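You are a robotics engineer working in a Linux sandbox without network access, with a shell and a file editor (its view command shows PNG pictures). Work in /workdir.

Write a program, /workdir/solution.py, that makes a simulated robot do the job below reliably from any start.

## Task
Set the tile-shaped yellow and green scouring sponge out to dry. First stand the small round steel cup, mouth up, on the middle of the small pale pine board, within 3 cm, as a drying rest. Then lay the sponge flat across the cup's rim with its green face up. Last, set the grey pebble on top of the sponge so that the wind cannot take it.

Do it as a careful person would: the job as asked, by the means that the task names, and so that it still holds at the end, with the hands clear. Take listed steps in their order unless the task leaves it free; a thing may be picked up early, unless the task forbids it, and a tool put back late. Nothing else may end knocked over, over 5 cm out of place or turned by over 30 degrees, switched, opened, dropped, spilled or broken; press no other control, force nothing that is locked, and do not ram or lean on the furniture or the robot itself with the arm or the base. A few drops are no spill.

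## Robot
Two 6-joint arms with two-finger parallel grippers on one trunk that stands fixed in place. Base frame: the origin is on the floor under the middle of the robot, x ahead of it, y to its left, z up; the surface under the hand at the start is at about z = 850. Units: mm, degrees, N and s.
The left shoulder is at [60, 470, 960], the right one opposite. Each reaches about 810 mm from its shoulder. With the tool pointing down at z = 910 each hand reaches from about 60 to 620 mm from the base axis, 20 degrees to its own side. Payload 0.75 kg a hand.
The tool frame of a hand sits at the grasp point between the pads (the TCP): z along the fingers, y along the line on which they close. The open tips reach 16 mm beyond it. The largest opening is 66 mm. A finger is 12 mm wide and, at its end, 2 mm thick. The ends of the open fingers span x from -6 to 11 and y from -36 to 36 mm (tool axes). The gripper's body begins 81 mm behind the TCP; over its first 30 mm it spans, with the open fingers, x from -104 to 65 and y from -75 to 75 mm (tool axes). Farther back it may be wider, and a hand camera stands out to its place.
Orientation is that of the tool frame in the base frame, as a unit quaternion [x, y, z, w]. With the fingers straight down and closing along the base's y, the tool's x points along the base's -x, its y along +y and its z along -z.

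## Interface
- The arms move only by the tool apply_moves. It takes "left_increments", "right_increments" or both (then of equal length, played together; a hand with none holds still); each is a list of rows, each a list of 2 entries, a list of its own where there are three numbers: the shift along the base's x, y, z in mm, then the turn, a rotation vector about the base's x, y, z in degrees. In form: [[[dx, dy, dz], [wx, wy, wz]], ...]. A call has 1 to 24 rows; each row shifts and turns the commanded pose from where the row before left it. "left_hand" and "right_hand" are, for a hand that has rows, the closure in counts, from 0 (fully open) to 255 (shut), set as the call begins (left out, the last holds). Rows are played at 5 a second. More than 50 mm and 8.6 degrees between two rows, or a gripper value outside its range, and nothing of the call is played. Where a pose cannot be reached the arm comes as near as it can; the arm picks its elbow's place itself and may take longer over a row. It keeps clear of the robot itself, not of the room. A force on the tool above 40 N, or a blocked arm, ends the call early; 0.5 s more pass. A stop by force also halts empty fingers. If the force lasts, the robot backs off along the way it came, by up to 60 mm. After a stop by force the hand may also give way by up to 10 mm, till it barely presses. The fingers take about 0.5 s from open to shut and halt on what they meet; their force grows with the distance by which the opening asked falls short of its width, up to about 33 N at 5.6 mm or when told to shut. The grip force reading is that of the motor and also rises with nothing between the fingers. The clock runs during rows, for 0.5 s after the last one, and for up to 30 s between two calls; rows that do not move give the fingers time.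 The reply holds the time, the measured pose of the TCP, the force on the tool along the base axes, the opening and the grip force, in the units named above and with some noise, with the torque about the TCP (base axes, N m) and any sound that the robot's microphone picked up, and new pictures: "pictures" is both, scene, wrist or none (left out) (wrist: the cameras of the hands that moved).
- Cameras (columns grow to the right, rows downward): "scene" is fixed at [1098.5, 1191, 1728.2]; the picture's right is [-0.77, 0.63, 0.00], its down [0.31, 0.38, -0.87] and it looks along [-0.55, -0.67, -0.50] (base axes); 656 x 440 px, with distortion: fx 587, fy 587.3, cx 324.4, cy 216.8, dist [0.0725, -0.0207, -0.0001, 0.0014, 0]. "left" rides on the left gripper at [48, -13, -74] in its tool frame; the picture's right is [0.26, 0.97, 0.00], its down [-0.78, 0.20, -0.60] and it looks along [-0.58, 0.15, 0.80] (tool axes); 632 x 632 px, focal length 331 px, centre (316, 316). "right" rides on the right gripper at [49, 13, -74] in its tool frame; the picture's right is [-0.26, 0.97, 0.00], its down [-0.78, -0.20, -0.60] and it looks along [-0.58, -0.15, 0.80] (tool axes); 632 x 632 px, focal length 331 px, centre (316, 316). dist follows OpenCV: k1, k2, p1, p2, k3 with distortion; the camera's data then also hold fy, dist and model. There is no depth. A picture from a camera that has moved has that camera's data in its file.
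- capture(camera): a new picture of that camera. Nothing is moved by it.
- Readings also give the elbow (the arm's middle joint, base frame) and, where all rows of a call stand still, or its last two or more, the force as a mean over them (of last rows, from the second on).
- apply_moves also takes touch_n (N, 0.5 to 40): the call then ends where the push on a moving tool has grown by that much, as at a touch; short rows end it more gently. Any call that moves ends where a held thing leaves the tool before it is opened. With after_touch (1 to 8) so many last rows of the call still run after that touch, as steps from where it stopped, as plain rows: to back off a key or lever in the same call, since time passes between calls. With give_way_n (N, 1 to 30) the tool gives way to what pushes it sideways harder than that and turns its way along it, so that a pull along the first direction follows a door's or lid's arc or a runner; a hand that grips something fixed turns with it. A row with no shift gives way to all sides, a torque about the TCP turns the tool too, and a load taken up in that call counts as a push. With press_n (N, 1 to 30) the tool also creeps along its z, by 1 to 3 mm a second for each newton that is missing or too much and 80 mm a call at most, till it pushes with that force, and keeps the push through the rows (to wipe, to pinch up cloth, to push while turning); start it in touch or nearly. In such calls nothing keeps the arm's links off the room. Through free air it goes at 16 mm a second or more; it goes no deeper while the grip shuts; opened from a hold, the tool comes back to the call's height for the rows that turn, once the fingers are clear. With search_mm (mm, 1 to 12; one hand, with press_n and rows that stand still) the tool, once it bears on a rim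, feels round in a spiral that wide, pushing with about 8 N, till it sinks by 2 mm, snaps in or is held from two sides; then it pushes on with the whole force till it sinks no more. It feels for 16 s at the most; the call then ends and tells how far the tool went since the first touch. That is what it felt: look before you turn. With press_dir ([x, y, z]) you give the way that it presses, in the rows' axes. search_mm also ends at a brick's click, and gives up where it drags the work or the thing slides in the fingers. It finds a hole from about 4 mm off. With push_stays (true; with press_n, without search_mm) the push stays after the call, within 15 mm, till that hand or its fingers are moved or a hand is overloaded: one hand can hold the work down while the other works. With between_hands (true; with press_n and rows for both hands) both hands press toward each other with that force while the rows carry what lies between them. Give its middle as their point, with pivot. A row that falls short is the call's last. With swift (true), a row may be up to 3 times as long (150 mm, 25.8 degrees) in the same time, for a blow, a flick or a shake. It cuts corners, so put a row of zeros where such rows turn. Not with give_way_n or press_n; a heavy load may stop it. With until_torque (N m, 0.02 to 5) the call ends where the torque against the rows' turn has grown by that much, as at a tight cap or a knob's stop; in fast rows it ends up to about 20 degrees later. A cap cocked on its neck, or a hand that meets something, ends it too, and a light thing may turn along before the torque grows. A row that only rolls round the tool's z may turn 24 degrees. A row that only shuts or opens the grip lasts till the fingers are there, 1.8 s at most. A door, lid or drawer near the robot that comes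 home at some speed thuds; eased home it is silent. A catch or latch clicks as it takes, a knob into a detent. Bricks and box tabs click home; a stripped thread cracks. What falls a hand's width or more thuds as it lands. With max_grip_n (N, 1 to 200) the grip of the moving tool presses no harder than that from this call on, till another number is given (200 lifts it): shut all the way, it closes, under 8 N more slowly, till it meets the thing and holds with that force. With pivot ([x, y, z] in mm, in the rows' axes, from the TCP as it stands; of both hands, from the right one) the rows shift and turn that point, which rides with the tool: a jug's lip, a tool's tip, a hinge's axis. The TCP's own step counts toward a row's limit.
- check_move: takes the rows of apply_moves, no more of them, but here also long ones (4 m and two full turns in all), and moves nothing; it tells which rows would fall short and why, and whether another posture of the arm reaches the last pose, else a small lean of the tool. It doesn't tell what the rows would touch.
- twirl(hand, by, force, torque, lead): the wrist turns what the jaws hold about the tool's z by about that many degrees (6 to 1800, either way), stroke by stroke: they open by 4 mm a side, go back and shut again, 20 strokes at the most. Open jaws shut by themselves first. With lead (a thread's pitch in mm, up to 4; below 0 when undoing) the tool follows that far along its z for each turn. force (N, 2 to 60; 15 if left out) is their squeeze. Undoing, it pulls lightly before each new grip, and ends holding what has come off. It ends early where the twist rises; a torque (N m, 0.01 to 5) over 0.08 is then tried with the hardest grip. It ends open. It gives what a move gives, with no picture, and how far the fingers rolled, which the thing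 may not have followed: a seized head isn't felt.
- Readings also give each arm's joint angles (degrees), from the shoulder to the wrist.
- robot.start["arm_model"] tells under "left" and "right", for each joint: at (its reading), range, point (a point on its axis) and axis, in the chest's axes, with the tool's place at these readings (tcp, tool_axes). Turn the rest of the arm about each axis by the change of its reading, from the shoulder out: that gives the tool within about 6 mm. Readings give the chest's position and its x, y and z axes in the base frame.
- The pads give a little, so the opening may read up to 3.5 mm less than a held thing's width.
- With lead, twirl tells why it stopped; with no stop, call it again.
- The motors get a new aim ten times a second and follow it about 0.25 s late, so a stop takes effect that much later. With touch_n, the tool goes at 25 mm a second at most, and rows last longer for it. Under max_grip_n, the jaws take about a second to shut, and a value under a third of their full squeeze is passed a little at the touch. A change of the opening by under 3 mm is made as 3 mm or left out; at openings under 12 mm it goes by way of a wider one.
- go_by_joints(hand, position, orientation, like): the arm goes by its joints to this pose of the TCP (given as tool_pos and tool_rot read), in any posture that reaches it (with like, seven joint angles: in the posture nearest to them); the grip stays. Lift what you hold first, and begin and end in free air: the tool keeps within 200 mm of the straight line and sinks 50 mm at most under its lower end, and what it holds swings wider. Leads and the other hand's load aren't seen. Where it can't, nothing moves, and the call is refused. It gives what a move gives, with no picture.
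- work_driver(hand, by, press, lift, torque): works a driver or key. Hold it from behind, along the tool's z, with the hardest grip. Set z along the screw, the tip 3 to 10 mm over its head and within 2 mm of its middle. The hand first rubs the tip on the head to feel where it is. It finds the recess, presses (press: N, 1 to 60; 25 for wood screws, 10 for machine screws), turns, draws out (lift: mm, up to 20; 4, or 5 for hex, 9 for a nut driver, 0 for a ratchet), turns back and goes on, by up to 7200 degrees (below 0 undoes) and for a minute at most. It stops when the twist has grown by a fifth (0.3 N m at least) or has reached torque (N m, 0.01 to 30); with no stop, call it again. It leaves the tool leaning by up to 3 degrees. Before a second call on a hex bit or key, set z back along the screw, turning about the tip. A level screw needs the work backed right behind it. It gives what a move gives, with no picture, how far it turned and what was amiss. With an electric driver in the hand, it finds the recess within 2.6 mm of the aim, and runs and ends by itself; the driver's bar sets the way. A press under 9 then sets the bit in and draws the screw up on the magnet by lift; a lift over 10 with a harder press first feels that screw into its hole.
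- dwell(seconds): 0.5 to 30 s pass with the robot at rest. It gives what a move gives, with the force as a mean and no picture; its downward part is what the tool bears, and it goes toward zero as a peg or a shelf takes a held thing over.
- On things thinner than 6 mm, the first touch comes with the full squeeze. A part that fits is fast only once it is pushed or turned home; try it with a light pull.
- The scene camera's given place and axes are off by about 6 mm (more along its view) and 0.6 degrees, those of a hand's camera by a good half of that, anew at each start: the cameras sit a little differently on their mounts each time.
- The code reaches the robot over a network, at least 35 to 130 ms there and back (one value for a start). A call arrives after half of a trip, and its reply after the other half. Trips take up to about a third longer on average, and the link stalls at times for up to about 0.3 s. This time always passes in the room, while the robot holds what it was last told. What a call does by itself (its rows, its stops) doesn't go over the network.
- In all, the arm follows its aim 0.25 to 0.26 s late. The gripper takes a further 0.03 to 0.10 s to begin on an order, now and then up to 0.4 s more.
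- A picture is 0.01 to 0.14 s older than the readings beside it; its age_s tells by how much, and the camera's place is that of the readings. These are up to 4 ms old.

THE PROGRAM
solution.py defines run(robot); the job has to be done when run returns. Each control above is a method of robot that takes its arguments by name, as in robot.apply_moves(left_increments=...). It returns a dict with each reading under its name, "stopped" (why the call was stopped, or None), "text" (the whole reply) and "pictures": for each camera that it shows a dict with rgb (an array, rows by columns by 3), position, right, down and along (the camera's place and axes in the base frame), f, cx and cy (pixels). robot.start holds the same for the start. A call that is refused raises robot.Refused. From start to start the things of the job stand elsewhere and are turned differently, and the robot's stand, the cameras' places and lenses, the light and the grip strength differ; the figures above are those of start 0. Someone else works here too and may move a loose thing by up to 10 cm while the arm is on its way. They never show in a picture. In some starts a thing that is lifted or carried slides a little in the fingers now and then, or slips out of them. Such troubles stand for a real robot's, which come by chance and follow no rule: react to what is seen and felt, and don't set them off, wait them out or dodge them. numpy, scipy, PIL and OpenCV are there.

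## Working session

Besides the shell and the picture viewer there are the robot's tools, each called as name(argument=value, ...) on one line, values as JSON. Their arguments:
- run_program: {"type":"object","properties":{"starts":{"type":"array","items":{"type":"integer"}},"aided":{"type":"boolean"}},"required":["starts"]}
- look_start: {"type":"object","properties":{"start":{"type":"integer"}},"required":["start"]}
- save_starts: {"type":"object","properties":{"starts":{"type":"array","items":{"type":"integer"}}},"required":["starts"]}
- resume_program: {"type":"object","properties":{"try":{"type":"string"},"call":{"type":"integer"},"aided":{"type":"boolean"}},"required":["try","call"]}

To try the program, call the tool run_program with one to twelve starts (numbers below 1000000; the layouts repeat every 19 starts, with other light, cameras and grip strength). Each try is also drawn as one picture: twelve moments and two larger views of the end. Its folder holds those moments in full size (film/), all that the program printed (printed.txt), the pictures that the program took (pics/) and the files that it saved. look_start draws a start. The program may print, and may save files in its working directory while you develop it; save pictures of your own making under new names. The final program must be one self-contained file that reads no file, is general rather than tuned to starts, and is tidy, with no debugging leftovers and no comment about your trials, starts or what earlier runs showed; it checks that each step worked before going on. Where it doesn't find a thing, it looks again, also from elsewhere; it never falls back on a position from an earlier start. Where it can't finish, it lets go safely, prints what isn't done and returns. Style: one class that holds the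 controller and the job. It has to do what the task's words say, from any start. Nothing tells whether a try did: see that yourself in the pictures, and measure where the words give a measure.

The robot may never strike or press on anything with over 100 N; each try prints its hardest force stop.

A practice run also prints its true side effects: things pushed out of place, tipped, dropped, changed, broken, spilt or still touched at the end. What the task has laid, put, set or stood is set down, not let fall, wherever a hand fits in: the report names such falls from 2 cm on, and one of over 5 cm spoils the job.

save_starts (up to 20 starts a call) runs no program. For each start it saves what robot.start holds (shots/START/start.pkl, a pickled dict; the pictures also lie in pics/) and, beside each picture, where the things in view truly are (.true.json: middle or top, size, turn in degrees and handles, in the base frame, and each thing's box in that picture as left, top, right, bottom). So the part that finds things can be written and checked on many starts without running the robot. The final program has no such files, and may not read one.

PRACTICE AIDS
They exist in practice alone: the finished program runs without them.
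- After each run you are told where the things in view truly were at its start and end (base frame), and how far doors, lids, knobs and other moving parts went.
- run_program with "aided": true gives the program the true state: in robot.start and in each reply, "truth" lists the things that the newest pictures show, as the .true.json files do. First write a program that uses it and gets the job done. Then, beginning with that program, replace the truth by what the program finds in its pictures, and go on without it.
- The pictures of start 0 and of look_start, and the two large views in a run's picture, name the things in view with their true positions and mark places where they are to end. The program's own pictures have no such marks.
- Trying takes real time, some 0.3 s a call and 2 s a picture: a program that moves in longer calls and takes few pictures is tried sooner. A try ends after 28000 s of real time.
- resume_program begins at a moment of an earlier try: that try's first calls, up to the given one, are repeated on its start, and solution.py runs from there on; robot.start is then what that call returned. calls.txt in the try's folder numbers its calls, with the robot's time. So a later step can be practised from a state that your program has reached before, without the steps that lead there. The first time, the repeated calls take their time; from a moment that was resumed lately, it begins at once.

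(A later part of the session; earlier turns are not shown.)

```bash
cd /workdir && cat job.py
```

```text
# ---------------------------------------------------------------- grips and their cost

STACK = ["cup", "sponge", "pebble"]
STEPS = ["the cup does not stand on the board's middle", "the sponge does not lie across the cup",
         "the pebble does not lie on the sponge"]
OFF_CENTRE = {"cup": 18.0, "sponge": 15.0, "pebble": 20.0}
LEVEL = 14.0
ROUNDS = 20

HANDS = ("left", "right")
UPPER_ARM, FOREARM, WRIST_TO_TCP = 306.0, 300.0, 200.0
WRIST_REACH, EASY_REACH = 590.0, 555.0
SAG = 20.0
PARK = {"left": np.array([320.0, 720.0, 1070.0]), "right": np.array([300.0, -520.0, 1070.0])}
DETOUR_COST = 25.0

FULL_OPENING = 66.0
CUP_OPENING = 46.0
GRIP_FORCE = {"cup": 25.0, "sponge": 7.0, "pebble": 25.0}
HELD_WIDTH = {"cup": (0.4, 16.0), "sponge": (25.0, 58.0), "pebble": (30.0, 62.0)}
TIP_HEIGHT = {"cup": 7.0, "sponge": 10.0, "pebble": 6.0}
RADIUS = {"cup": 37.0, "sponge": 52.0, "pebble": 30.0}
THICKNESS = {"cup": 31.0, "sponge": 30.0, "pebble": 35.0}
CLEARANCE = {"cup": 32.0, "sponge": 28.0, "pebble": 22.0}
DROOP = {"cup": 26.0, "sponge": 18.0, "pebble": 18.0}
FEEL = {"cup": 16.0, "sponge": 6.0, "pebble": 14.0}
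BEST_TILT = {"cup": 20.0, "sponge": 32.0, "pebble": 15.0}

# Points on the underside of the fingers and of the gripper's body, in the tool frame.
GRIPPER = np.vstack([grid([-6, 11], [-36, 36], [16]).reshape(-1, 3),
                     grid([-14, 16], [-51, 51], [-20]).reshape(-1, 3),
                     grid([-25, 25], [-66, 66], [-50]).reshape(-1, 3),
                     grid([-104, -60, -20, 25, 65], [-75, -38, 0, 38, 75], [-81]).reshape(-1, 3),
                     grid([65], [-75, -38, 0, 38, 75], [-111, -150]).reshape(-1, 3)])


def tool_axes(heading, tilt):
    """The tool leaning from straight down toward the heading, its fingers closing across that heading."""
    side, along = way(heading + 90), way(heading) * np.sin(np.radians(tilt)) - UP * np.cos(np.radians(tilt))
    return np.c_[np.cross(side, along), side, along]


def tilting(normal):
    """The least turn that takes the vertical to the normal."""
    return turn(unit(np.cross(UP, normal)) * slant(normal))


def slant(normal):
    return np.degrees(np.arccos(np.clip(normal[2], -1, 1)))


def nearest_turn(heading, wanted):
    """The heading or its opposite, whichever is nearer to the wanted one."""
    return wanted + (heading - wanted + 90) % 180 - 90


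def grip_pose(kind, target, heading, tilt, side):
    """Where the tool takes a thing: the cup by its wall on one side, the others across their width."""
    axes = tool_axes(heading, tilt)
    up = TIP_HEIGHT[kind] - axes[2] @ [8, 0, 16] - PLACE_HEIGHT[kind]
    ahead = {"cup": -0.08 * tilt, "sponge": -22.0, "pebble": 3 - up * np.tan(np.radians(tilt))}[kind]
    offset = way(heading) * ahead + way(heading + 90) * side * (RIM_RADIUS - 2.5) + UP * up
    lean = tilting(target.axes[:, 2])
    return target.place + lean @ offset, lean @ axes


# ---------------------------------------------------------------- the controller and the job

class SpongeDrying:
    """Looks, plans, carries and checks until cup, sponge and pebble are stacked on the board.

    The arm's readings are some degrees and millimetres off, so every grip and every placing is aimed
    from the picture of the hand that makes it. A step that goes wrong raises RuntimeError, after which
    the hands clear away and the job goes on from what is then seen.
    """

    def __init__(self, robot):
        self.robot = robot
        self.now = dict(robot.start)
        chest = np.array(self.now["chest position"])
        self.shoulder = {hand: chest + self.now["arm_model"][hand]["point"][1] for hand in HANDS}
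        self.aim = {hand: self.tcp(hand) for hand in HANDS}
        self.easy_reach = {hand: EASY_REACH for hand in HANDS}
        self.lean = {hand: np.eye(3) for hand in HANDS}
        self.camera = {hand: self.camera_in_tool(hand, robot.start["pictures"][hand]) for hand in HANDS}
        self.whites = {camera: [] for camera in (*HANDS, "scene")}
        self.scene = None
        self.scene_shift = np.zeros(3)
        self.board = None
        self.known = {}
        self.held = None
        self.rest = None
        self.may_have_tipped = set()

    # ------------------------------------------------------------ moving

    def tcp(self, hand):
        return np.array(self.now[hand + "_tool_pos"], float)

    def lag(self, hand):
        """How far the soft arm trails the place that it has been sent to."""
        return self.aim[hand] - self.tcp(hand)

    def width(self, hand):
        return self.now[hand + "_grip_width"]

    def read_axes(self, hand):
        return Rotation.from_quat(self.now[hand + "_tool_rot"]).as_matrix()

    def to_wrist(self, hand, tcp, axes):
        return tcp - WRIST_TO_TCP * axes[:, 2] - self.shoulder[hand]

    def swivel(self, hand):
        return turn(UP * heading_of(self.to_wrist(hand, self.tcp(hand), self.read_axes(hand))))

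    def axes(self, hand):
        """The tool's axes, corrected by the lean that the pictures have shown."""
        swivel = self.swivel(hand)
        return swivel @ self.lean[hand] @ swivel.T @ self.read_axes(hand)

    def play(self, hand, rows, **options):
        """Play rows, watching for stops and for the loss of the load."""
        for first in range(0, len(rows), 24):
            some = rows[first:first + 24]
            self.now.update(self.robot.apply_moves(**{hand + "_increments": some}, **options))
            stop = self.now["stopped"]
            self.aim[hand] = self.tcp(hand) if stop else self.aim[hand] + np.sum(some, 0)[0]
            if self.held and not self.grips(self.held.hand, self.held.kind):
                kind, place = self.held.kind, self.held_pose().place
                self.known[kind], self.held = thing(np.r_[place[:2], self.support_height(place) + PLACE_HEIGHT[kind]]), None
                self.may_have_tipped.add(kind)
                raise RuntimeError(f"the {kind} slipped out of the fingers")
            if stop and "left the tool" not in stop:
                self.easy_reach[hand] -= 20
                raise RuntimeError(f"the {hand} hand was {stop}")
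            if stop:
                return

    def shift(self, hand, shift, rotvec=np.zeros(3)):
        """Shift and turn the tool's aim, easing in and out."""
        pace, spin = (14, 3.5) if self.held else (30, 5.5)
        progress = np.linspace(0, 1, 2 + int(max(np.linalg.norm(shift) / pace, np.linalg.norm(rotvec) / spin)))
        shares = np.r_[np.diff(progress ** 2 * (3 - 2 * progress)), 0]
        self.play(hand, [[(shift * share).tolist(), (rotvec * share).tolist()] for share in shares])

    def step(self, hand, place, axes=None):
        """One move by what is missing between the measured pose and the wanted one, short of straightening the arm."""
        rotvec = np.zeros(3) if axes is None else rotvec_of(axes @ self.axes(hand).T)
        wrist = self.to_wrist(hand, place + self.lag(hand), turn(rotvec) @ self.read_axes(hand))
        too_far = max(0, np.linalg.norm(wrist) - WRIST_REACH)
        self.shift(hand, place - way(heading_of(wrist)) * too_far - self.tcp(hand), rotvec)
        if np.linalg.norm(self.lag(hand)) > 55:
            self.shift(hand, -self.lag(hand))
            raise RuntimeError(f"the {hand} hand does not get where it is sent")

    def reach(self, hand, place, axes, across=6.0, high=8.0):
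        """Step until the tool is within the tolerances, in plan and in height."""
        for _ in range(5):
            missing = place - self.tcp(hand)
            askew = np.linalg.norm(rotvec_of(axes @ self.axes(hand).T))
            if np.linalg.norm(missing[:2]) < across and abs(missing[2]) < high and askew < max(1.5, across):
                return
            if abs(missing[2]) < high:
                missing[2] = 0
            self.step(hand, self.tcp(hand) + missing, axes)

    def glide(self, hand, place, axes, across, high):
        """Reach a pose by a way that does not dip: the first step aims high, as the tool sags where a joint turns back."""
        self.step(hand, place + UP * np.clip(SAG - self.lag(hand)[2], 0, SAG), axes)
        self.reach(hand, place, axes, across, high)

    def rise(self, hand, height):
        """Go straight up to at least about that height."""
        start = self.tcp(hand)
        for _ in range(4):
            if self.tcp(hand)[2] > height - 4:
                return
            slack = np.clip(12 - self.lag(hand)[2], 0, 20)
            self.step(hand, np.r_[start[:2], height + slack])

    def travel(self, hand, place, axes):
        """Take the empty hand to a pose, clear of the things on the way."""
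        clear = max([TABLE_Z + 40] + [each.place[2] + 20 for each in self.known.values()]) + 35
        self.rise(hand, min(clear, place[2]))
        if apart(place, self.tcp(hand)) > 120:
            self.step(hand, np.r_[place[:2], max(place[2], clear) + 15], axes)
        self.reach(hand, place, axes, 10, 12)

    def lower(self, hand, place, axes, feel=0.0):
        """Sink to a place in ever shorter steps, correcting sideways; with `feel`, that much farther or until it bears."""
        stalled = 0.0
        for _ in range(24):
            height = self.tcp(hand)[2]
            left = height - place[2] + feel
            if left < 1.2:
                return
            drop = min(left, max(4.0, 0.45 * (height - place[2])))
            slack = np.clip((self.lag(hand)[2] - 5) / 2, 0, 8)
            self.step(hand, np.r_[place[:2], height - drop - slack], axes)
            short = drop - (height - self.tcp(hand)[2])
            pressing = short > 0.55 * drop and self.lag(hand)[2] < -6 and height < place[2] + 14
            stalled = stalled + short if pressing else 0.0
            if stalled > (5 if feel else 10) or self.lag(hand)[2] < -34:
                self.shift(hand, UP * max(stalled, 5))
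                return

    def set_fingers(self, hand, opening, force=200):
        """Send the fingers to an opening and wait until they have come to rest."""
        count = int(round(255 * (1 - opening / FULL_OPENING)))
        for _ in range(5):
            before = self.width(hand)
            self.play(hand, [[[0, 0, 0], [0, 0, 0]]] * 4, max_grip_n=force, **{hand + "_hand": count})
            if min(abs(self.width(hand) - before), abs(self.width(hand) - opening)) < 1.5:
                return

    def grips(self, hand, kind):
        return HELD_WIDTH[kind][0] < self.width(hand) < HELD_WIDTH[kind][1]

    def open_and_rise(self, hand):
        """Open the fingers, only partly if one may be in the cup, and draw them out upward."""
        self.set_fingers(hand, FULL_OPENING if self.width(hand) > 20 else 30)
        self.rise(hand, self.tcp(hand)[2] + 45)

    def park(self, *hands):
        for hand in hands:
            if np.linalg.norm(self.tcp(hand) - PARK[hand]) > 40:
                self.travel(hand, PARK[hand], tool_axes(0, 0))
            if self.width(hand) < FULL_OPENING - 2:
                self.set_fingers(hand, FULL_OPENING)

    # ------------------------------------------------------------ looking

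    def camera_in_tool(self, hand, picture):
        axes = self.read_axes(hand)
        return SimpleNamespace(place=(picture["position"] - self.tcp(hand)) @ axes, shift=np.zeros(3),
                               axes=np.array([picture["right"], picture["down"], picture["along"]]) @ axes,
                               brightest=picture["rgb"], pictures=0)

    def capture(self, camera):
        return self.robot.capture(camera=camera)["pictures"][camera]

    def hand_view(self, hand, as_read=False):
        """A new picture of the hand's camera, with the fingers masked out."""
        picture, camera = self.capture(hand), self.camera[hand]
        if self.width(hand) > FULL_OPENING - 0.5 and camera.pictures < 8:
            camera.brightest = np.maximum(camera.brightest, picture["rgb"])
            camera.pictures += 1
            camera.shift = mount_shift(make_view({**picture, "rgb": camera.brightest}, camera.place, camera.axes), FULL_OPENING)
        view = make_view(picture, camera.place + camera.shift, camera.axes)
        for side in (-1, 1):
            hide(view, finger_points(self.width(hand), side), 4)
        axes = self.read_axes(hand) if as_read else self.axes(hand)
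        view.place, view.axes = self.tcp(hand) + axes @ view.place, view.axes @ axes.T
        balance(view, self.whites[hand])
        return view

    def support_height(self, place):
        return TABLE_Z + BOARD[2] * (beyond_board(self.board, place) < 0)

    def cup_is_covered(self):
        return {"cup", "sponge"} <= self.known.keys() and apart(self.known["cup"].place, self.known["sponge"].place) < 55

    def search(self, view, kind, around, span, heights):
        """The best match for a thing in a hand's view, within the span of a place, or None."""
        if kind == "sponge":
            found = [each for each in sponge_candidates(view, np.mean(heights), 25, 10) if each.score > 0.75]
        else:
            steps = np.arange(-span, span + 1, 3.0)
            guesses = round_candidates(view, kind, grid(steps + around[0], steps + around[1], heights))
            fits = [(guess, fit_round(view, kind, guess, 20, 10)) for guess in guesses[:2] if guess.score > 0.38]
            found = [fit for guess, fit in fits if guess.score * fit.score > (0.42 if kind == "cup" else 0.3)]
        if kind == "pebble" and "cup" in self.known and not self.cup_is_covered():
            found = [each for each in found if apart(each.place, self.known["cup"].place) > 45]
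        found = [each for each in found if apart(each.place, around) < 1.5 * span and in_work_area(each.place)
                 and min(heights) - 25 < each.place[2] < max(heights) + 25]
        return found[0] if found else None

    def follow(self, view, kind, guess):
        """A thing's pose from a near guess, or None if it is not there."""
        if kind == "sponge":
            found = follow_sponge(view, guess, 15, 10)
            return found if found.score > 0.7 and np.linalg.norm(found.place - guess.place) < 25 else None
        field = edge_field(view, 2.0 * pixels_per_mm(view, guess.place))
        steps = np.arange(-14, 15, 2.0)
        places = guess.place + grid(steps, steps, [-6, 0, 6] if kind == "cup" else [0]).reshape(-1, 3)
        scores = round_scores(view, field, kind, places, guess.axes)
        if scores.max() < (0.25 if kind == "cup" else 0.14):
            return None
        found = fit_round(view, kind, thing(places[scores.argmax()], guess.axes), 10 if kind == "cup" else 5, 5)
        in_view = sample(view.free, project(view, outline(kind, found.place, found.axes, view.place, 32))).mean()
        fits = found.score > max(0.25, (0.73 if kind == "cup" else 0.5) * in_view)
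        return found if fits and cloth_within(view, kind, found) < 0.2 else None

    def find_again(self, view, kind, span):
        guess = self.known[kind]
        return self.follow(view, kind, guess) or self.search(view, kind, guess.place, span, guess.place[2] + np.arange(-24, 13, 12))
< truncated lines 299-504 >
        puts = {} if goal is None else self.grip_options(kind, lifted(goal), None, stack)
        best = join(takes, puts, None)
        if best.cost > DETOUR_COST:
            for spot, yaw in product(self.free_spots(kind), [0] if kind == "cup" else range(-60, 91, 30)):
                there = self.grip_options(kind, lifted(spot), headings(yaw)[:2], [kind])
                plan = join(takes, there, spot)
                plan.cost += 0 if goal is None else DETOUR_COST + join(there, puts, None).cost
                best = min(best, plan, key=lambda each: each.cost)
        return best if best.cost < np.inf else None

    # ------------------------------------------------------------ carrying

    def take(self, plan):
        """Come down on the thing, looking again on the way, and grip it."""
        hand, kind = plan.hand, plan.kind

        def pose():
            seen = self.known[kind]
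            heading = nearest_turn(heading_of(seen.axes[:, 0]), plan.take) if kind == "sponge" else plan.take
            return grip_pose(kind, seen, heading, plan.tilt, plan.side)

        def look():
            self.sight(self.hand_view(hand), hand, kind)
            return pose()

        place, axes = pose()
        self.travel(hand, place + UP * 90 - way(plan.take) * 25, axes)
        place, axes = look()
        if kind == "cup":
            self.set_fingers(hand, CUP_OPENING)
        self.reach(hand, place + UP * 58, axes, 4, 8)
        place, axes = look()
        self.lower(hand, place + UP * 36, axes)
        for _ in range(4):
            place, axes = look()
            off = place - self.tcp(hand)
            if abs(off @ axes[:, 1]) < (1.2 if kind == "sponge" else 3) and apart(place, self.tcp(hand)) < 5:
                break
            self.reach(hand, np.r_[place[:2], max(self.tcp(hand)[2] - 1, place[2] + 30)], axes, 1.2, 5)
        self.lower(hand, place, axes)
        if self.tcp(hand)[2] > place[2] + 8:
            raise RuntimeError(f"the fingers do not get round the {kind}")
        self.set_fingers(hand, 0, GRIP_FORCE[kind])
        if not self.grips(hand, kind):
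            raise RuntimeError(f"the grip missed the {kind}")
        self.may_have_tipped.discard(kind)
        seen, axes = self.known.pop(kind), self.axes(hand)
        in_tool = (seen.place - self.tcp(hand)) @ axes
        in_tool[1] = (seen.place - place) @ axes[:, 1]
        self.held = SimpleNamespace(hand=hand, kind=kind, tilt=plan.tilt, place=in_tool, axes=axes.T @ seen.axes,
                                    origin=seen, origin_heading=heading_of(axes[:, 1]) - 90)

    def held_pose(self):
        axes = self.axes(self.held.hand)
        return thing(self.tcp(self.held.hand) + axes @ self.held.place, axes @ self.held.axes)

    def put_pose(self, spot, heading):
        """The tool's pose that has the held thing level on the spot."""
        axes = tool_axes(heading, self.held.tilt)
        axes = tilting(axes @ self.held.axes[:, 2]).T @ axes
        return spot + UP * PLACE_HEIGHT[self.held.kind] - axes @ self.held.place, axes

    def carry(self, place, axes):
        """Lift the held thing just clear of all on its way, and take it to above a pose."""
        hand, kind = self.held.hand, self.held.kind
        start, first = self.tcp(hand), self.axes(hand)
        rotvec = rotvec_of(axes @ first.T)
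        hang = start[2] - self.held_pose().place[2] + PLACE_HEIGHT[kind]
        underside = grid([-1, 0, 1], [-1, 0, 1], [0]).reshape(-1, 3) * 0.8 * RADIUS[kind] - UP * PLACE_HEIGHT[kind]
        body = np.vstack([GRIPPER, self.held.place + underside @ self.held.axes.T])

        def along(share, height):
            return np.r_[(start + (place - start) * share)[:2], height], turn(rotvec * share) @ first

        def clear_height(share):
            tcp, turned = along(share, 0)
            near_board = beyond_board(self.board, tcp + turned @ self.held.place) < RADIUS[kind] + 25
            touching = max(TABLE_Z + BOARD[2] * near_board + hang, start[2] * (share == 0))
            height = max(touching + CLEARANCE[kind], (place[2] + 22) * (share == 1))
            while self.room_around(tcp + UP * height + body @ turned.T, []) < 22:
                height += 4
            return height

        shares = np.linspace(0, 1, 2 + int(max(apart(place, start) / 14, np.linalg.norm(rotvec) / 5)))
        heights = maximum_filter([clear_height(share) for share in shares], 3)
        done = 0
        while done < len(shares) - 1:
            height = heights[done:done + 2].max()
            done += np.cumprod(heights[done + 1:done + 10] < height + 5).sum()
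            self.rise(hand, height)
            self.step(hand, *along(shares[done], max(height, self.tcp(hand)[2] - 8)))

    def view_past_held(self):
        view, held = self.hand_view(self.held.hand), self.held_pose()
        if self.held.kind == "sponge":
            hide(view, sponge_corners(held, SPONGE[2]), 12)
        else:
            hide(view, outline("pebble", held.place, held.axes, view.place, 24), 36)
        return view

    def vantage(self, view, kind, heading, doubt):
        """A pose near the put pose from which the load hides little of the thing below, even if that is off by the doubt."""
        hand, believed = self.held.hand, self.known[kind].place
        ring = believed + np.array([way(angle) for angle in range(0, 360, 15)]) * RADIUS[kind]
        points = ring + way(heading) * np.array([-doubt, 0, doubt])[:, None, None]
        here, turned = self.tcp(hand), self.axes(hand)
        place, level = self.put_pose(believed, heading)

        def option(ahead, up, pitch):
            tcp, axes = place + way(heading) * ahead + UP * up, turn(way(heading - 90) * pitch) @ level
            in_view = sample(view.free, project(view, here + (points - tcp) @ axes @ turned.T)).mean()
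            return np.hypot(ahead, up) + 1.5 * pitch + 3 * self.posture_cost(hand, tcp, axes) - 40 * doubt * in_view, tcp, axes

        options = [option(*each) for each in product(range(-30, 41, 5), range(35, 96, 10), (0, 5, 10, 15))]
        return min(options, key=lambda each: each[0])[1:]

    def sight_below(self, kind, heading):
        """Find the thing that the load is to lie on, from a clearer vantage each time that fails."""
        hand, view, doubt = self.held.hand, self.view_past_held(), 8
        for _ in range(3):
            believed = self.known[kind].place
            self.glide(hand, *self.vantage(view, kind, heading, doubt), 5, 6)
            view = self.view_past_held()
            seen = self.find_again(view, kind, 24)
            if seen is None:
                doubt *= 2
            elif np.linalg.norm(self.note(view, hand, kind, seen).place - believed) < 10:
                break
        if seen is None:
            raise RuntimeError(f"the {kind} is no longer where it was")
        return self.known[kind].place

    def put(self, spot, heading, onto=None):
        """Set the held thing down on a spot, or on another thing as the hand sees it, and let go.

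        On another thing it is not pressed home, so that the fingertips stay clear of that thing as they open.
        """
        hand = self.held.hand
        self.carry(*self.put_pose(spot + UP * 10 * bool(onto), heading))
        place, axes = self.put_pose(self.sight_below(onto, heading) + UP * 2.5 if onto else spot, heading)
        self.reach(hand, np.r_[place[:2], max(self.tcp(hand)[2], place[2] + 22)], axes, 4, 25)
        self.lower(hand, place, axes, feel=0 if onto else FEEL[self.held.kind])
        if self.tcp(hand)[2] > place[2] + DROOP[self.held.kind]:
            raise RuntimeError(f"something is in the {self.held.kind}'s way")
        self.let_go()

    def let_go(self):
        hand, kind = self.held.hand, self.held.kind
        self.known[kind], self.held = self.held_pose(), None
        self.open_and_rise(hand)

    def tip_cup_upright(self, cup):
        """Tip the lying cup onto its base by a slow nudge at the top of its rim."""
        hand, mouth = self.nearer_hand(cup.place), way(heading_of(cup.axes[:, 2]))
        bearing = heading_of(cup.place - self.shoulder[hand])
        tips = cup.place + UP * 19 + mouth * np.arange(55, -21, -15)[:, None]

        def cost(tilt):
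            axes = tool_axes(bearing, tilt)
            return max(self.posture_cost(hand, tip - 16 * axes[:, 2], axes) for tip in (*tips, tips[0] + UP * 50)) + tilt / 10

        axes = tool_axes(bearing, min(range(45, -1, -5), key=cost))
        first, *others = tips - 16 * axes[:, 2]
        self.may_have_tipped.discard("cup")
        self.known["cup"] = thing(cup.place - mouth * 38)
        self.set_fingers(hand, 0, 10)
        self.reach(hand, first + UP * 50, axes)
        self.lower(hand, first, axes)
        for place in others:
            self.step(hand, place, axes)
        self.rise(hand, first[2] + 50)
        self.set_fingers(hand, FULL_OPENING)

    def bring(self, kind, aside=False):
        """Find a thing and carry it to its place in the stack, to a spot on the way there, or aside."""
        onto = None if kind == "cup" else STACK[STACK.index(kind) - 1]

        def goal():
            return None if aside else self.known[onto].place if onto else self.board.place

        plan = self.plan(kind, goal()) if kind in self.known else None
        looker = self.locate(kind, plan and plan.hand)
        if kind == "cup" and not self.tie_scene(self.known[kind], 35):
            self.survey()
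            self.tie_scene(self.known[kind], 60)
        for _ in range(2):
            plan = self.plan(kind, goal())
            if plan is None:
                raise RuntimeError(f"no hand can carry the {kind}")
            if plan.hand == looker:
                break
            looker = plan.hand
            if not self.look_for(looker, kind, self.known[kind].place):
                raise RuntimeError(f"the {looker} hand does not see the {kind}")
        self.take(plan)
        if kind == "cup":
            self.tie_scene(self.held.origin, 25)
        if plan.spot is None:
            self.put(goal(), plan.put, onto)
        else:
            self.put(plan.spot, plan.put)

    def recover(self):
        """After a mishap: put a load back, or failing that down where it is, and free the fingers."""
        def put_back():
            if self.held:
                self.put(self.held.origin.place - UP * PLACE_HEIGHT[self.held.kind], self.held.origin_heading)

        def put_down():
            if self.held:
                hand, place = self.held.hand, self.held_pose().place
                gap = place[2] - PLACE_HEIGHT[self.held.kind] - self.support_height(place)
                self.lower(hand, self.tcp(hand) - UP * gap, self.axes(hand), feel=10)

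        def free_fingers():
            if self.held:
                self.let_go()
            for hand in HANDS:
                if self.tcp(hand)[2] < TABLE_Z + 120:
                    self.open_and_rise(hand)

        for remedy in (put_back, put_back, put_down, free_fingers):
            try:
                remedy()
            except (RuntimeError, self.robot.Refused) as trouble:
                print("While clearing up:", trouble)

    # ------------------------------------------------------------ the job

    def look_at_stack(self):
        """Sightings of the things at the board's middle, always by one hand and as it reads, so that they compare."""
        near = [kind for kind in STACK if kind in self.known and apart(self.known[kind].place, self.board.place) < 80]
        seen = {}
        for aside in (0, 45):
            missing = [kind for kind in near if kind not in seen and not (kind == "cup" and "sponge" in seen and self.cup_is_covered())]
            if not missing:
                break
            hand = self.nearer_hand(self.board.place)
            bearing = heading_of(self.board.place - self.shoulder[hand])
            self.go_over(hand, self.board.place + UP * 45 + way(bearing + 90) * aside)
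            view = self.hand_view(hand, as_read=True)
            for kind in reversed(near):
                if kind in missing and not (kind == "cup" and "sponge" in seen and self.cup_is_covered()):
                    found = self.find_again(view, kind, 45)
                    if found:
                        seen[kind] = self.known[kind] = found
                if kind == "pebble" and kind in seen:
                    hide(view, outline(kind, seen[kind].place, seen[kind].axes, view.place, 24), 8)
        return seen

    def count_steps(self):
        """Look at everything anew, and tell how many of the three steps hold."""
        def rests_on(kind, upper, lower, slack=0):
            level = slant(upper.axes[:, 2]) < LEVEL
            at_height = kind == "cup" or abs(upper.place[2] - lower.place[2] - PLACE_HEIGHT[kind]) < 15
            return level and at_height and apart(upper.place, lower.place) < OFF_CENTRE[kind] + slack

        seen = self.look_at_stack()
        self.survey()
        cup, sponge, pebble = (seen.get(kind) for kind in STACK)
        if cup:
            self.tie_scene(cup, 60)
            self.rest = cup
        elif not (sponge and self.cup_is_covered()):
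            self.rest = None
        for kind in STACK:
            if kind not in seen and not (kind == "cup" and self.cup_is_covered() and sponge):
                self.take_lead(kind)
        if not (self.rest and rests_on("cup", self.rest, self.board, slack=0 if cup else 8)):
            return 0
        if cup:
            return 1
        if not rests_on("sponge", sponge, self.rest, slack=4 if pebble else 0):
            return 0
        return 3 if pebble and rests_on("pebble", pebble, sponge) else 2

    def do_step(self, step):
        """Bring the step's thing, unless a later one has to be cleared out of its way first."""
        kind = STACK[step]
        for other in reversed(STACK[step + 1:]):
            if other not in self.known:
                continue
            place = self.known[other].place
            on_it = kind in self.known and apart(place, self.known[kind].place) < 55
            if on_it or apart(place, self.board.place) < RADIUS[kind] + RADIUS[other]:
                return self.bring(other, aside=True)
        return self.bring(kind)

    def run(self):
        done = 0
        for rounds_left in range(ROUNDS, -1, -1):
            try:
                done = self.count_steps()
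                if done == len(STACK):
                    print("Done: the cup stands on the board, the sponge lies across it and the pebble on top.")
                    return
                if rounds_left:
                    self.do_step(done)
            except (RuntimeError, self.robot.Refused) as trouble:
                print("Mishap:", trouble)
                self.recover()
        print("Not done:", "; ".join(STEPS[done:]))


def run(robot):
    SpongeDrying(robot).run()
```

```bash
cd /workdir && sed -n 295,510p job.py
```

```text
    def find_again(self, view, kind, span):
        guess = self.known[kind]
        return self.follow(view, kind, guess) or self.search(view, kind, guess.place, span, guess.place[2] + np.arange(-24, 13, 12))

    def sight(self, view, hand, kind):
        """Find a known thing near where it was, and remember it."""
        seen = self.find_again(view, kind, 24)
        if seen is None:
            raise RuntimeError(f"the {kind} is no longer where it was")
        return self.note(view, hand, kind, seen)

    def note(self, view, hand, kind, seen):
        """Remember a sighting. A sponge, or a whole rim seen from aside, that looks about level shows how the hand leans."""
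        swivel, tcp = self.swivel(hand), self.tcp(hand)
        righting = tilting(seen.axes[:, 2]).T
        lean = swivel.T @ righting @ swivel @ self.lean[hand]
        vague_rim = kind == "cup" and (seen.score < 0.75 or slant(unit(view.place - seen.place)) < 25)
        if kind == "pebble" or (vague_rim and slant(seen.axes[:, 2]) < 10):
            seen = thing(seen.place, righting @ seen.axes)
        elif slant(lean[:, 2]) < 9:
            self.lean[hand] = lean
            seen = thing(tcp + righting @ (seen.place - tcp), righting @ seen.axes)
        self.known[kind] = seen
        return seen

    def look_pose(self, hand, place):
        """The most upright pose in reach from which the hand's camera has the place in full view, or None."""
        heading = heading_of(place - self.shoulder[hand])
        for tilt, back in ((0, 30), (10, 30), (20, 20), (30, 20), (35, 40), (35, 90)):
            axes = tool_axes(heading, tilt)
            tcp = place - 125 * axes[:, 2] - way(heading) * back
            if self.posture_cost(hand, tcp + UP * 20, axes) < np.inf:
                return tcp, axes
        return None

    def go_over(self, hand, place):
        pose = self.look_pose(hand, place)
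        if pose is None:
            raise RuntimeError(f"the {hand} hand cannot look that far")
        self.park(*set(HANDS) - {hand})
        self.travel(hand, *pose)

    def look_for(self, hand, kind, around):
        """Look down on a place with one hand and search its surroundings."""
        self.go_over(hand, around)
        view, lowest = self.hand_view(hand), TABLE_Z + PLACE_HEIGHT[kind]
        seen = self.search(view, kind, around, 135, np.arange(lowest - 12, max(lowest, around[2]) + 30, 15))
        if seen and kind == "pebble" and apart(seen.place, self.board.place) > 80:
            height = np.clip(seen.place[2], *(self.support_height(seen.place) + PLACE_HEIGHT[kind] + np.array([-9, 6])))
            seen.place = on_plane(view, project(view, seen.place), height)
        return seen and self.note(view, hand, kind, seen)

    def look_for_lying_cup(self, hand, around):
        """The cup on its side near a place, if two looks agree on it and there is room to stand it up; else None."""
        self.go_over(hand, around)
        span, earlier = 120, None
        for _ in range(3):
            view, steps = self.hand_view(hand), np.arange(-span, span + 1, 4.0)
            middles = grid(steps + around[0], steps + around[1], [LYING_HEIGHT]).reshape(-1, 3)
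            cup = find_lying_cup(view, middles + UP * self.support_height(middles)[:, None])
            mouth = way(heading_of(cup.axes[:, 2]))
            if earlier and cup.score > 0.48 and cup.axes[:, 2] @ earlier.axes[:, 2] > 0.8:
                return None if beyond_table(view, cup.place - mouth * 52 - UP * LYING_HEIGHT) else cup
            hand = self.nearer_hand(cup.place)
            mouth_side = cup.place + mouth * 30 + way(heading_of(cup.place - self.shoulder[hand])) * 20
            if cup.score < 0.38 or not in_work_area(cup.place) or self.look_pose(hand, mouth_side) is None:
                break
            self.go_over(hand, mouth_side)
            around, span, earlier = cup.place, 24, cup
        return None

    def survey(self):
        """With the hands out of the way, take a scene picture and find the board in it."""
        self.park(*HANDS)
        for _ in range(3):
            self.scene = make_view(self.capture("scene"))
            balance(self.scene, self.whites["scene"])
            board = find_board(self.scene)
            if board:
                self.board = thing(board.place + self.scene_shift, board.axes)
                return
        raise RuntimeError("the board is not in sight")

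    def scene_candidates(self, kind):
        """Matches in the scene picture for a thing on the table or the board, as the hands would place them."""
        height, eye = TABLE_Z + PLACE_HEIGHT[kind], self.scene.place
        if kind == "sponge":
            found = sponge_candidates(self.scene, height, 0.5, 0.3)
        else:
            found = round_candidates(self.scene, kind, grid(np.arange(*WORK_AREA[0], 3), np.arange(*WORK_AREA[1], 3), [height]))
        for each in found:
            on_board = each.place + (eye - each.place) * BOARD[2] / (eye[2] - height) + self.scene_shift
            each.place = on_board if beyond_board(self.board, on_board) < 0 else each.place + self.scene_shift
        if kind == "pebble" and "cup" in self.known:
            found = [each for each in found if apart(each.place, self.known["cup"].place) > 45]
        return [each for each in found if each.score > 0.33]

    def take_lead(self, kind):
        """Update a thing's place from the scene picture; a weak match far from the last sighting does not count."""
        for each in self.scene_candidates(kind):
            if kind not in self.known or each.score > 0.5 or apart(each.place, self.known[kind].place) < 130:
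                self.known[kind] = each
                return

    def tie_scene(self, cup, within):
        """Learn how the scene camera's places differ from a hand's, from the cup as both see it."""
        for each in self.scene_candidates("cup"):
            if apart(each.place, cup.place) < within:
                change = (cup.place - each.place) * [1, 1, 0]
                self.scene_shift = self.scene_shift + change
                self.board.place = self.board.place + change
                return True
        return False

    def nearer_hand(self, place):
        return min(HANDS, key=lambda hand: apart(place, self.shoulder[hand]))

    def locate(self, kind, hand):
        """Find a thing with a hand's camera: where it was last seen, by the scene picture, or all over the table."""
        def leads():
            if kind in self.known:
                yield self.known[kind].place
            self.survey()
            yield from (each.place for each in self.scene_candidates(kind)[:3])
            yield from grid([400, 590], [270, 90, -90, -290], [TABLE_Z + PLACE_HEIGHT[kind]]).reshape(-1, 3)

        for place in leads():
            pose = hand and self.look_pose(hand, place)
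            looker = hand if pose and slant(-pose[1][:, 2]) < 25 else self.nearer_hand(place)
            if self.look_pose(looker, place) is None:
                continue
            lying = kind == "cup" and kind in self.may_have_tipped and self.look_for_lying_cup(looker, place)
            if lying:
                self.tip_cup_upright(lying)
                return self.locate(kind, None)
            if self.look_for(looker, kind, place):
                return looker
        self.known.pop(kind, None)
        self.may_have_tipped.add(kind)
        raise RuntimeError(f"the {kind} is not to be found")

    # ------------------------------------------------------------ planning

    def posture_cost(self, hand, tcp, axes):
        """How awkward a pose is for the arm: stretched, with a straight or turned-over wrist, or twisted."""
        wrist = self.to_wrist(hand, tcp, axes)
        reach, bearing = np.linalg.norm(wrist), heading_of(wrist)
        twist = abs((heading_of(axes[:, 1]) - 90 - bearing + 180) % 360 - 180)
        if reach > WRIST_REACH or twist > 130:
            return np.inf
        pitch = np.arcsin(wrist[2] / reach) - np.arccos((FOREARM ** 2 + reach ** 2 - UPPER_ARM ** 2) / (2 * FOREARM * reach))
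        bend = np.degrees(np.arccos(np.clip(axes[:, 2] @ (way(bearing) * np.cos(pitch) + UP * np.sin(pitch)), -1, 1)))
        under = axes[:, 2] @ (way(bearing) * np.sin(pitch) - UP * np.cos(pitch))
        stretch = max(0, reach - self.easy_reach[hand])
        return (stretch / 7) ** 2 + max(0, 25 - bend) * 0.6 + max(0, -under) * 60 + (twist / 45) ** 2

    def room_around(self, points, ignore):
        """The least gap between the points and the other things."""
        gaps = [np.maximum(apart(points, each.place) - RADIUS[kind],
                           points[:, 2] - (each.place[2] - PLACE_HEIGHT[kind] + THICKNESS[kind])).min()
                for kind, each in self.known.items() if kind not in ignore]
        if points[:, 2].min() < self.board.place[2] and beyond_board(self.board, points[points[:, 2].argmin()]) > 0:
            gaps.append(np.maximum(beyond_board(self.board, points), points[:, 2] - self.board.place[2]).min() + 10)
        return min(gaps, default=np.inf)

    def grip_options(self, kind, target, headings, ignore):
        """For each hand, tilt and side, the cost and the heading of the best grip on a thing so placed."""
        options = {}
        for hand, tilt, side in product(HANDS, range(0, 46, 5), (-1, 1) if kind == "cup" else (0,)):
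            bearing = heading_of(target.place - self.shoulder[hand])
            for heading, cost in headings or [(bearing + off, 0) for off in (0, -20, 20, -45, 45)]:
                tcp, axes = grip_pose(kind, target, heading, tilt, side)
                above = tcp + UP * 50 - way(bearing) * 8
                cost += max(self.posture_cost(hand, place, axes) for place in (tcp, above))
                if cost < options.get((hand, tilt, side), (np.inf,))[0]:
                    cost += max(0, 25 - self.room_around(tcp + GRIPPER @ axes.T, ignore)) ** 2 / 10
                    options[hand, tilt, side] = min(options.get((hand, tilt, side), (np.inf,)), (cost, heading))
        return options

    def free_spots(self, kind):
        """Places on the board, and on the table between the arms, where a thing may be set down for a while."""
        edge = BOARD[:2] / 2 - 40
        on_board = self.board.place + grid(*(np.linspace(-each, each, 3) for each in edge), [0]).reshape(-1, 3) @ self.board.axes.T
        on_table = grid([380, 440, 500], np.arange(-210, 211, 60), [TABLE_Z]).reshape(-1, 3)
        spots = [*on_board, *(spot for spot in on_table if beyond_board(self.board, spot) > RADIUS[kind] + 15)]
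        taken = [(each.place, RADIUS[other]) for other, each in self.known.items() if other != kind]
        taken += [(self.board.place, RADIUS["cup"])] * (kind != "cup")
        return [spot for spot in spots if all(apart(spot, place) > RADIUS[kind] + radius + 12 for place, radius in taken)]

    def plan(self, kind, goal):
        """Choose hand and grip for taking a thing to its goal, or to a spot on the way if that is too awkward.

        Without a goal, the thing is only set aside. Gives None if no hand can do it.
        """
        def headings(yaw):
            offsets = {"cup": [], "sponge": [0], "pebble": [0, -15, 15, -30, 30]}[kind]
            return [(yaw + half + off, (off / 12) ** 2) for off in offsets for half in (0, 180)]

        def join(takes, puts, spot):
            plans = [SimpleNamespace(cost=takes[key][0] + puts[key][0] + ((key[1] - BEST_TILT[kind]) / 10) ** 2,
                                     kind=kind, hand=key[0], tilt=key[1], side=key[2],
                                     take=takes[key][1], put=puts[key][1], spot=spot)
                     for key in takes.keys() & puts.keys()]
            return min(plans, key=lambda each: each.cost, default=SimpleNamespace(cost=np.inf))

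        seen, stack = self.known[kind], STACK[:STACK.index(kind) + 1]
        lifted = lambda spot: thing(spot + UP * PLACE_HEIGHT[kind])
        below = [each for each in stack if each in self.known and apart(self.known[each].place, seen.place) < 40]
        takes = self.grip_options(kind, seen, headings(heading_of(seen.axes[:, 0])), below)
        puts = {} if goal is None else self.grip_options(kind, lifted(goal), None, stack)
        best = join(takes, puts, None)
        if best.cost > DETOUR_COST:
            for spot, yaw in product(self.free_spots(kind), [0] if kind == "cup" else range(-60, 91, 30)):
                there = self.grip_options(kind, lifted(spot), headings(yaw)[:2], [kind])
                plan = join(takes, there, spot)
```

```bash
cd /workdir && cat devtail.py laytail.py layrun.py brief.sh show.py m5.py; ls runs | tail -8
```

```text
# ================================================================ development logging
import pickle, traceback
np.set_printoptions(suppress=True, linewidth=200, precision=1)
NAME = {"cup": "pastry ring", "pebble": "cloth weight", "sponge": "scouring sponge", "board": "pine board"}
def _log(*a):
    with open("log.txt", "a") as f: print(*a, file=f)
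class Spy:
    def __init__(s, r): s.r = r; s.start = r.start; s.Refused = r.Refused; s.T = {}; s.n = 0; s.see(r.start)
    def see(s, r):
        for o in r.get("truth") or []: s.T[o["name"]] = o
        return r
    def apply_moves(s, **k):
        s.n += 1; r = s.r.apply_moves(**k)
        if r["stopped"] or "short" in r["text"] or "reach" in r["text"]: _log("   TEXT", r["text"].split("chest axes")[-1][50:400].replace("\n", " | "))
        return s.see(r)
    def capture(s, **k): s.n += 1; return s.see(s.r.capture(**k))
class Dev(SpongeDrying):
    def __init__(s, r):
        s.views = []; s.fits = []; super().__init__(Spy(r))
    def true(s, kind):
        o = s.robot.T.get(NAME[kind])
        if not o: return None
        if "corners" in o: return np.mean(o["corners"], 0) + UP
        return np.array(o["centre"]) + UP * {"cup": 15.5, "pebble": 0.5, "board": 8}[kind]
    def capture(s, c):
        p = super().capture(c); s.rgb = p["rgb"]; s.pic = p; return p
    def hand_view(s, h, **k):
        v = super().hand_view(h, **k); v.n = s.robot.n; s.view = v
        s.views.append(dict(n=v.n, hand=h, pic=s.pic, place=v.place, axes=v.axes, free=v.free.copy(), tcp=s.tcp(h), tool=s.axes(h), width=s.width(h), held=s.held and (s.held.kind, s.held_pose().__dict__), truth=dict(s.robot.T), fits=[]))
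        return v
    def rec(s, how, kind, f, guess):
        if s.views: s.views[-1]["fits"].append((how, kind, f and f.__dict__, guess))
        t = s.true(kind)
        _log(f"#{s.robot.n} {how} {kind}", "NONE" if f is None else f"{f.place} sc {f.score:.2f} slant {slant(f.axes[:, 2]):.1f} yaw {heading_of(f.axes[:, 0]) % 180:.0f}" + ("" if t is None else f" -true {f.place - t}"))
        return f
    def search(s, v, kind, around, *a): return s.rec("search", kind, super().search(v, kind, around, *a), dict(place=around))
    def follow(s, v, kind, g): return s.rec("follow", kind, super().follow(v, kind, g), dict(g.__dict__))
    def shift(s, h, d, *a):
        super().shift(h, d, *a); _log(f"      #{s.robot.n} {h[0]} by {d} at {s.tcp(h)} lag {s.lag(h)} w {s.width(h)} reach {np.linalg.norm(s.to_wrist(h, s.tcp(h), s.read_axes(h))):.0f} F {np.linalg.norm(s.now[h + '_wrist_force']):.0f}")
    def set_fingers(s, h, *a, **k):
        super().set_fingers(h, *a, **k); _log(f"#{s.robot.n} fingers {h} {s.width(h)} F {s.now[h + '_grasp_force']}")
        if s.width(h) < 62 or s.tcp(h)[2] < 975: s.peek(h)
    def peek(s, h):
        if PEEK:
            c = s.camera[h]; n = c.pictures; c.pictures = 99; s.hand_view(h); c.pictures = n
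            _log("   true", {k: s.true(k) for k in STACK}, [s.robot.T.get(NAME[k], {}).get("tilt") for k in STACK], "tcp", s.tcp(h))
    def lower(s, h, *a, **k):
        r = super().lower(h, *a, **k); _log(f"#{s.robot.n} lowered, over goal {s.tcp(h) - a[0]}")
        if s.held: s.peek(h)
        return r
    def plan(s, *a):
        p = super().plan(*a); _log(f"#{s.robot.n} t={s.now['time']} PLAN", p and {k: (round(float(v), 1) if isinstance(v, float) else v) for k, v in p.__dict__.items()}); return p
    def count_steps(s):
        n = super().count_steps()
        _log(f"#{s.robot.n} STEPS {n} board", s.board.place, {k: x.place.round() for k, x in s.known.items()}, "shift", s.scene_shift, "cup-board", s.rest and (s.rest.place - s.board.place))
        T = {k: s.true(k) for k in ["board"] + STACK}
        if all(v is not None for v in T.values()): _log("   TRUE cup-board", T["cup"] - T["board"], "sponge-cup", T["sponge"] - T["cup"], "pebble-sponge", T["pebble"] - T["sponge"])
        return n
    def tie_scene(s, *a):
        r = super().tie_scene(*a); _log(f"#{s.robot.n} tie", r, s.scene_shift); return r
    def look_for_lying_cup(s, *a):
        global find_lying_cup
        orig = find_lying_cup
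        def spy(v, P):
            f = orig(v, P); t = s.robot.T.get(NAME["cup"])
            _log(f"#{s.robot.n} lying {f.place} sc {f.score:.2f} mouth {heading_of(f.axes[:, 2]):.0f}", t and (f.place - t["centre"], t["tilt"])); return f
        find_lying_cup = spy
        try: r = super().look_for_lying_cup(*a)
        finally: find_lying_cup = orig
        _log("   lying ->", bool(r)); return r
    def tip_cup_upright(s, c):
        super().tip_cup_upright(c); s.capture("scene"); _log(f"#{s.robot.n} TIPPED", s.robot.T.get(NAME["cup"]))
    def recover(s):
        _log(f"#{s.robot.n} TROUBLE", traceback.format_exc().splitlines()[-1]); super().recover()
def run(robot):
    d = Dev(robot)
    try: d.run()
    except Exception: _log(traceback.format_exc()); print(traceback.format_exc()[-600:])
    finally:
        for v in d.views: v["free"] = np.packbits(v["free"] > .5); v["pic"] = dict(v["pic"], rgb=cv2.imencode(".png", v["pic"]["rgb"])[1])
        pickle.dump(d.views, open("views.pkl", "wb")); _log("END t", d.now["time"], "calls", d.robot.n)
PEEK = False
ROUNDS = 12

# ---- practice scaffolding: lay the cup on its side
class Lay(Dev):
    def cup_truth(s):
        s.capture("scene"); return s.robot.T[NAME["cup"]]
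    def lay(s, rng):
        s.count_steps(); hand = "left"
        for attempt in range(3):
            s.locate("cup", hand); seen = s.known["cup"]; b = heading_of(seen.place - s.shoulder[hand])
            s.take(SimpleNamespace(hand=hand, kind="cup", tilt=45 if apart(seen.place, s.shoulder[hand]) > 590 else 30, side=rng.choice([-1, 1]), take=b))
            opts = []
            for spot in [*s.free_spots("cup"), *grid([440, 470, 500, 530, 560, 590], [110, 140, 170], [TABLE_Z]).reshape(-1, 3)]:
                if any(apart(spot, k.place) < 110 for k in s.known.values()) or -45 < beyond_board(s.board, spot) < 42 or spot[1] > 175 or spot[0] < 420: continue
                spot = np.r_[spot[:2], s.support_height(spot)]
                for off in range(-120, 121, 20):
                    h = heading_of(spot - s.shoulder[hand]) + off
                    if max(s.posture_cost(hand, spot + UP * 70, tool_axes(h, t)) for t in (20, -20, -55)) < 25: opts.append((spot, h))
            spot, h = opts[rng.integers(len(opts))]
            s.rise(hand, 960); s.reach(hand, spot + UP * 105, tool_axes(h, 10)); t = -31
            for _ in range(3):
                s.reach(hand, spot + UP * 90, tool_axes(h, t)); T = s.cup_truth(); _log("LAY", t, T)
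                if abs(T["tilt"] - 78) < 5: break
                t = max(t - (78 - T["tilt"]), -62)
            gap = T["centre"][2] - spot[2] - 31
            s.lower(hand, s.tcp(hand) - UP * gap, tool_axes(h, t), feel=3); _log("LAY down", s.cup_truth())
            s.held = None; s.set_fingers(hand, 22)
            s.step(hand, s.tcp(hand) + way(h) * 35 + UP * 22); s.rise(hand, 980); s.set_fingers(hand, 66)
            T = s.cup_truth(); _log("LAID", h, T)
            s.known["cup"] = thing(np.r_[T["centre"][:2], spot[2] + 31])
            if T["tilt"] > 50: return h
        return None
def run(robot):
    d = Lay(robot); rng = np.random.default_rng(int(abs(robot.start["left_tool_pos"][0]) * 1000))
    try:
        for _ in range(2):
            try: h = d.lay(rng); break
            except RuntimeError as e: print("harness:", e); d.recover(); h = None
        if h is None: print("not laid"); return
        print("laid", d.known["cup"].place, "mouth", round(h))
        d.known["cup"].place[:2] += rng.uniform(-60, 60, 2); d.may_have_tipped.add("cup")
        STACK_DONE = d.count_steps
        def count():
            n = STACK_DONE(); return 3 if n else 0
        d.count_steps = count
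        global ROUNDS; ROUNDS = 4
        d.run()
    except Exception: _log(traceback.format_exc()); print(traceback.format_exc()[-300:])
    finally:
        for v in d.views: v["free"] = np.packbits(v["free"] > .5); v["pic"] = dict(v["pic"], rgb=cv2.imencode(".png", v["pic"]["rgb"])[1])
        pickle.dump(d.views, open("views.pkl", "wb"))
#!/bin/bash
# brief.sh RUN [from to]
awk -F'#' -v a=${2:-0} -v b=${3:-99999} '/^#/{split($2,x," "); n=x[1]} !/^      #/{if (n>=a && n<=b) print}' runs/$1/log.txt | grep -v "tie True\|fingers [lr].* F 0" | sed -e "s/array//g; s/'//g; s/ yaw [0-9]*//" | cut -c1-${W:-170}
import sys,pickle,numpy as np,cv2
from vis import *
from mont import mont
def load(d): 
    V=pickle.load(open(f'runs/{d}/views.pkl','rb'))
    for w in V:
        w['pic']['rgb']=cv2.imdecode(w['pic']['rgb'],1); w['free']=np.unpackbits(w['free'])[:632*632].reshape(632,632).astype(np.float32)
    return V
def view(w):
    v=make_view(w['pic'],w['place'],w['axes']); v.free=w['free'].copy(); return v
def dots(im,v,k,f,col):
    f=SimpleNamespace(**f); P=sponge_corners(f,GREEN_LAYER) if k=='sponge' else outline(k,f.place,f.axes,v.place,24)
    for q in project(v,P): cv2.circle(im,tuple(np.clip(q,-99,999).round().astype(int)),4,col,-1)
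def draw(w):
    v=view(w); im=(w['pic']['rgb'][...,::-1]*(.7+.3*v.free[...,None])).astype(np.uint8).copy()
    if w['held']: dots(im,v,*w['held'],(255,255,0))
    for how,k,f,g in w['fits']:
        if f: dots(im,v,k,f,(255,0,255))
    return im
if __name__=='__main__':
    V=load(sys.argv[1]); a,b=(int(sys.argv[2]),int(sys.argv[3])) if len(sys.argv)>2 else (0,9999)
    V=[w for w in V if a<=w['n']<=b]; size=int(sys.argv[4]) if len(sys.argv)>4 else 260
    M=[]
    for w in V:
        im=cv2.resize(draw(w)[:470],(size,size*470//632),interpolation=cv2.INTER_AREA); t=f"{w['n']} {w['hand'][0]} {w['width']:.0f}"
        cv2.putText(im,t,(3,14),0,.5,(0,0,0),3); cv2.putText(im,t,(3,14),0,.5,(0,255,255),1); M.append(im)
    c=min(len(M),1600//size)
    while len(M)%c: M.append(M[0]*0)
    cv2.imwrite('pics/a.png',np.vstack([np.hstack(M[j:j+c]) for j in range(0,len(M),c)]))
from m1 import *
import vis
from multiprocessing import Pool
D=[w for w in data() if w['hand']=='left'][::2]
def one(a):
    vis.BASE_RADIUS,vis.LYING_TILT,vis.RIM_RADIUS=a; S=[]
    for w in D:
        v=view(w); balance(v,[]); c=np.array(w['truth']['pastry ring']['centre']); st=np.arange(-16,17,4.)
        S.append(vis.find_lying_cup(v,(c+grid(st,st,[0])).reshape(-1,3)).score)
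    return a,np.round([np.mean(S),np.percentile(S,20)],3)
if __name__=='__main__':
    for r in Pool(2).map(one,[(b,80,35) for b in (27,28,29,30,31,32)]+[(30,t,35) for t in (76,84)]+[(30,80,34),(30,80,36)]): print(r)
037_start324
037_start325
037_start326
037_start327
037_start329
037_start330
037_start331
037_start334
```

```bash
cd /workdir && cat m1.py | head -40; for r in 325 330 324; do echo == $r; grep -E "lying|TIPPED|LAID|search cup" runs/037_start$r/log.txt | cut -c1-190 | tail -22; done; nproc
```

```text
from show import *
import glob
def data():
    D=[]
    for f in sorted(glob.glob('runs/03[45]_start*/views.pkl')):
        r=f.split('/')[1]
        for w in load(r):
            if 'mouth' in w: w['run']=r; D.append(w)
    return D
if __name__=='__main__':
    D=data(); M=[]
    for w in D:
        v=view(w); c=np.array(w['truth']['pastry ring']['centre']); p=project(v,c); s=pixels_per_mm(v,c)*62
        A=np.array([[s/66,0,p[0]-s],[0,s/66,p[1]-s]]); im=cv2.warpAffine(w['pic']['rgb'][...,::-1],A,(132,132),flags=cv2.WARP_INVERSE_MAP|cv2.INTER_LINEAR)
        cv2.putText(im,f"{len(M)} {w['run'][-3:]}",(2,11),0,.4,(0,255,255),1); M.append(im)
    while len(M)%12: M.append(M[0]*0)
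    cv2.imwrite('pics/a.png',np.vstack([np.hstack(M[j:j+12]) for j in range(0,len(M),12)])); print(len(D))
== 325
#267 search cup NONE
#272 search cup NONE
#275 search cup NONE
#279 search cup NONE
#281 search cup NONE
#285 search cup NONE
#288 search cup NONE
#293 search cup NONE
#295 search cup NONE
#302 lying [406. 250. 874.] sc 0.50 mouth -22 (array([-13., 134.,  -7.]), 85)
#304 lying [414. 246. 874.] sc 0.54 mouth -34 (array([ -5., 130.,  -7.]), 85)
   lying -> True
#320 TIPPED {'name': 'pastry ring', 'centre': [419.0, 116.0, 881.0], 'size': [72.0, 62.0, 31.0], 'yaw': -19.0, 'tilt': 85, 'foot_top_z': [833.0, 929.0]}
#322 search cup NONE
#327 search cup NONE
#330 search cup NONE
#335 search cup NONE
#337 search cup NONE
#341 search cup NONE
#344 search cup NONE
#349 search cup NONE
#351 search cup NONE
== 330
#7 search cup [534.1 178.6 872.3] sc 0.93 slant 10.4 yaw 0 -true [-6.9 -6.4 -8.2]
LAID 63.80435146914562 {'name': 'pastry ring', 'centre': [464.0, 144.0, 865.0], 'size': [72.0, 62.0, 31.0], 'yaw': -96.0, 'tilt': 0, 'foot_top_z': [850.0, 881.0]}
#53 search cup [462.7 144.1 881.3] sc 0.93 slant 6.9 yaw 180 -true [-1.3  0.1  0.8]
LAID 61.16852078522076 {'name': 'pastry ring', 'centre': [435.0, 145.0, 881.0], 'size': [72.0, 62.0, 31.0], 'yaw': -4.0, 'tilt': 85, 'foot_top_z': [833.0, 929.0]}
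#148 lying [455.  120.5 882. ] sc 0.66 mouth 172 (array([-7. ,  6.5, 17. ]), 0)
#151 lying [457.  122.5 882. ] sc 0.69 mouth -176 (array([-5. ,  8.5, 17. ]), 0)
   lying -> True
#167 TIPPED {'name': 'pastry ring', 'centre': [462.0, 114.0, 865.0], 'size': [72.0, 62.0, 31.0], 'yaw': 52.0, 'tilt': 0, 'foot_top_z': [850.0, 881.0]}
#169 search cup [460.4 115.8 875. ] sc 0.92 slant 3.7 yaw 180 -true [-1.6  1.8 -5.5]
== 324
#6 search cup [676.2 213.5 883.3] sc 0.90 slant 0.6 yaw 0 -true [-0.8 -1.5  2.8]
#11 search cup NONE
#19 search cup [624.1 194.5 877.1] sc 0.88 slant 5.6 yaw 0 -true [ 4.1 -6.5 -3.4]
LAID -140.98033071168575 {'name': 'pastry ring', 'centre': [439.0, 163.0, 882.0], 'size': [72.0, 62.0, 31.0], 'yaw': 112.0, 'tilt': 79, 'foot_top_z': [833.0, 931.0]}
#82 lying [441.  153.5 874. ] sc 0.55 mouth -150 (array([ 2. , -9.5, -8. ]), 79)
#84 lying [437.  159.5 882. ] sc 0.67 mouth -150 (array([-2. , -3.5,  0. ]), 79)
   lying -> True
#100 TIPPED {'name': 'pastry ring', 'centre': [468.0, 176.0, 865.0], 'size': [72.0, 62.0, 31.0], 'yaw': 112.0, 'tilt': 0, 'foot_top_z': [850.0, 881.0]}
#102 search cup [469.2 169.3 872.7] sc 0.97 slant 3.7 yaw 0 -true [ 1.2 -6.7 -7.8]
#150 search cup [578.3  -5.7 892.2] sc 0.92 slant 2.7 yaw 0 -true [ 1.3  3.3 -3.3]
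2
```

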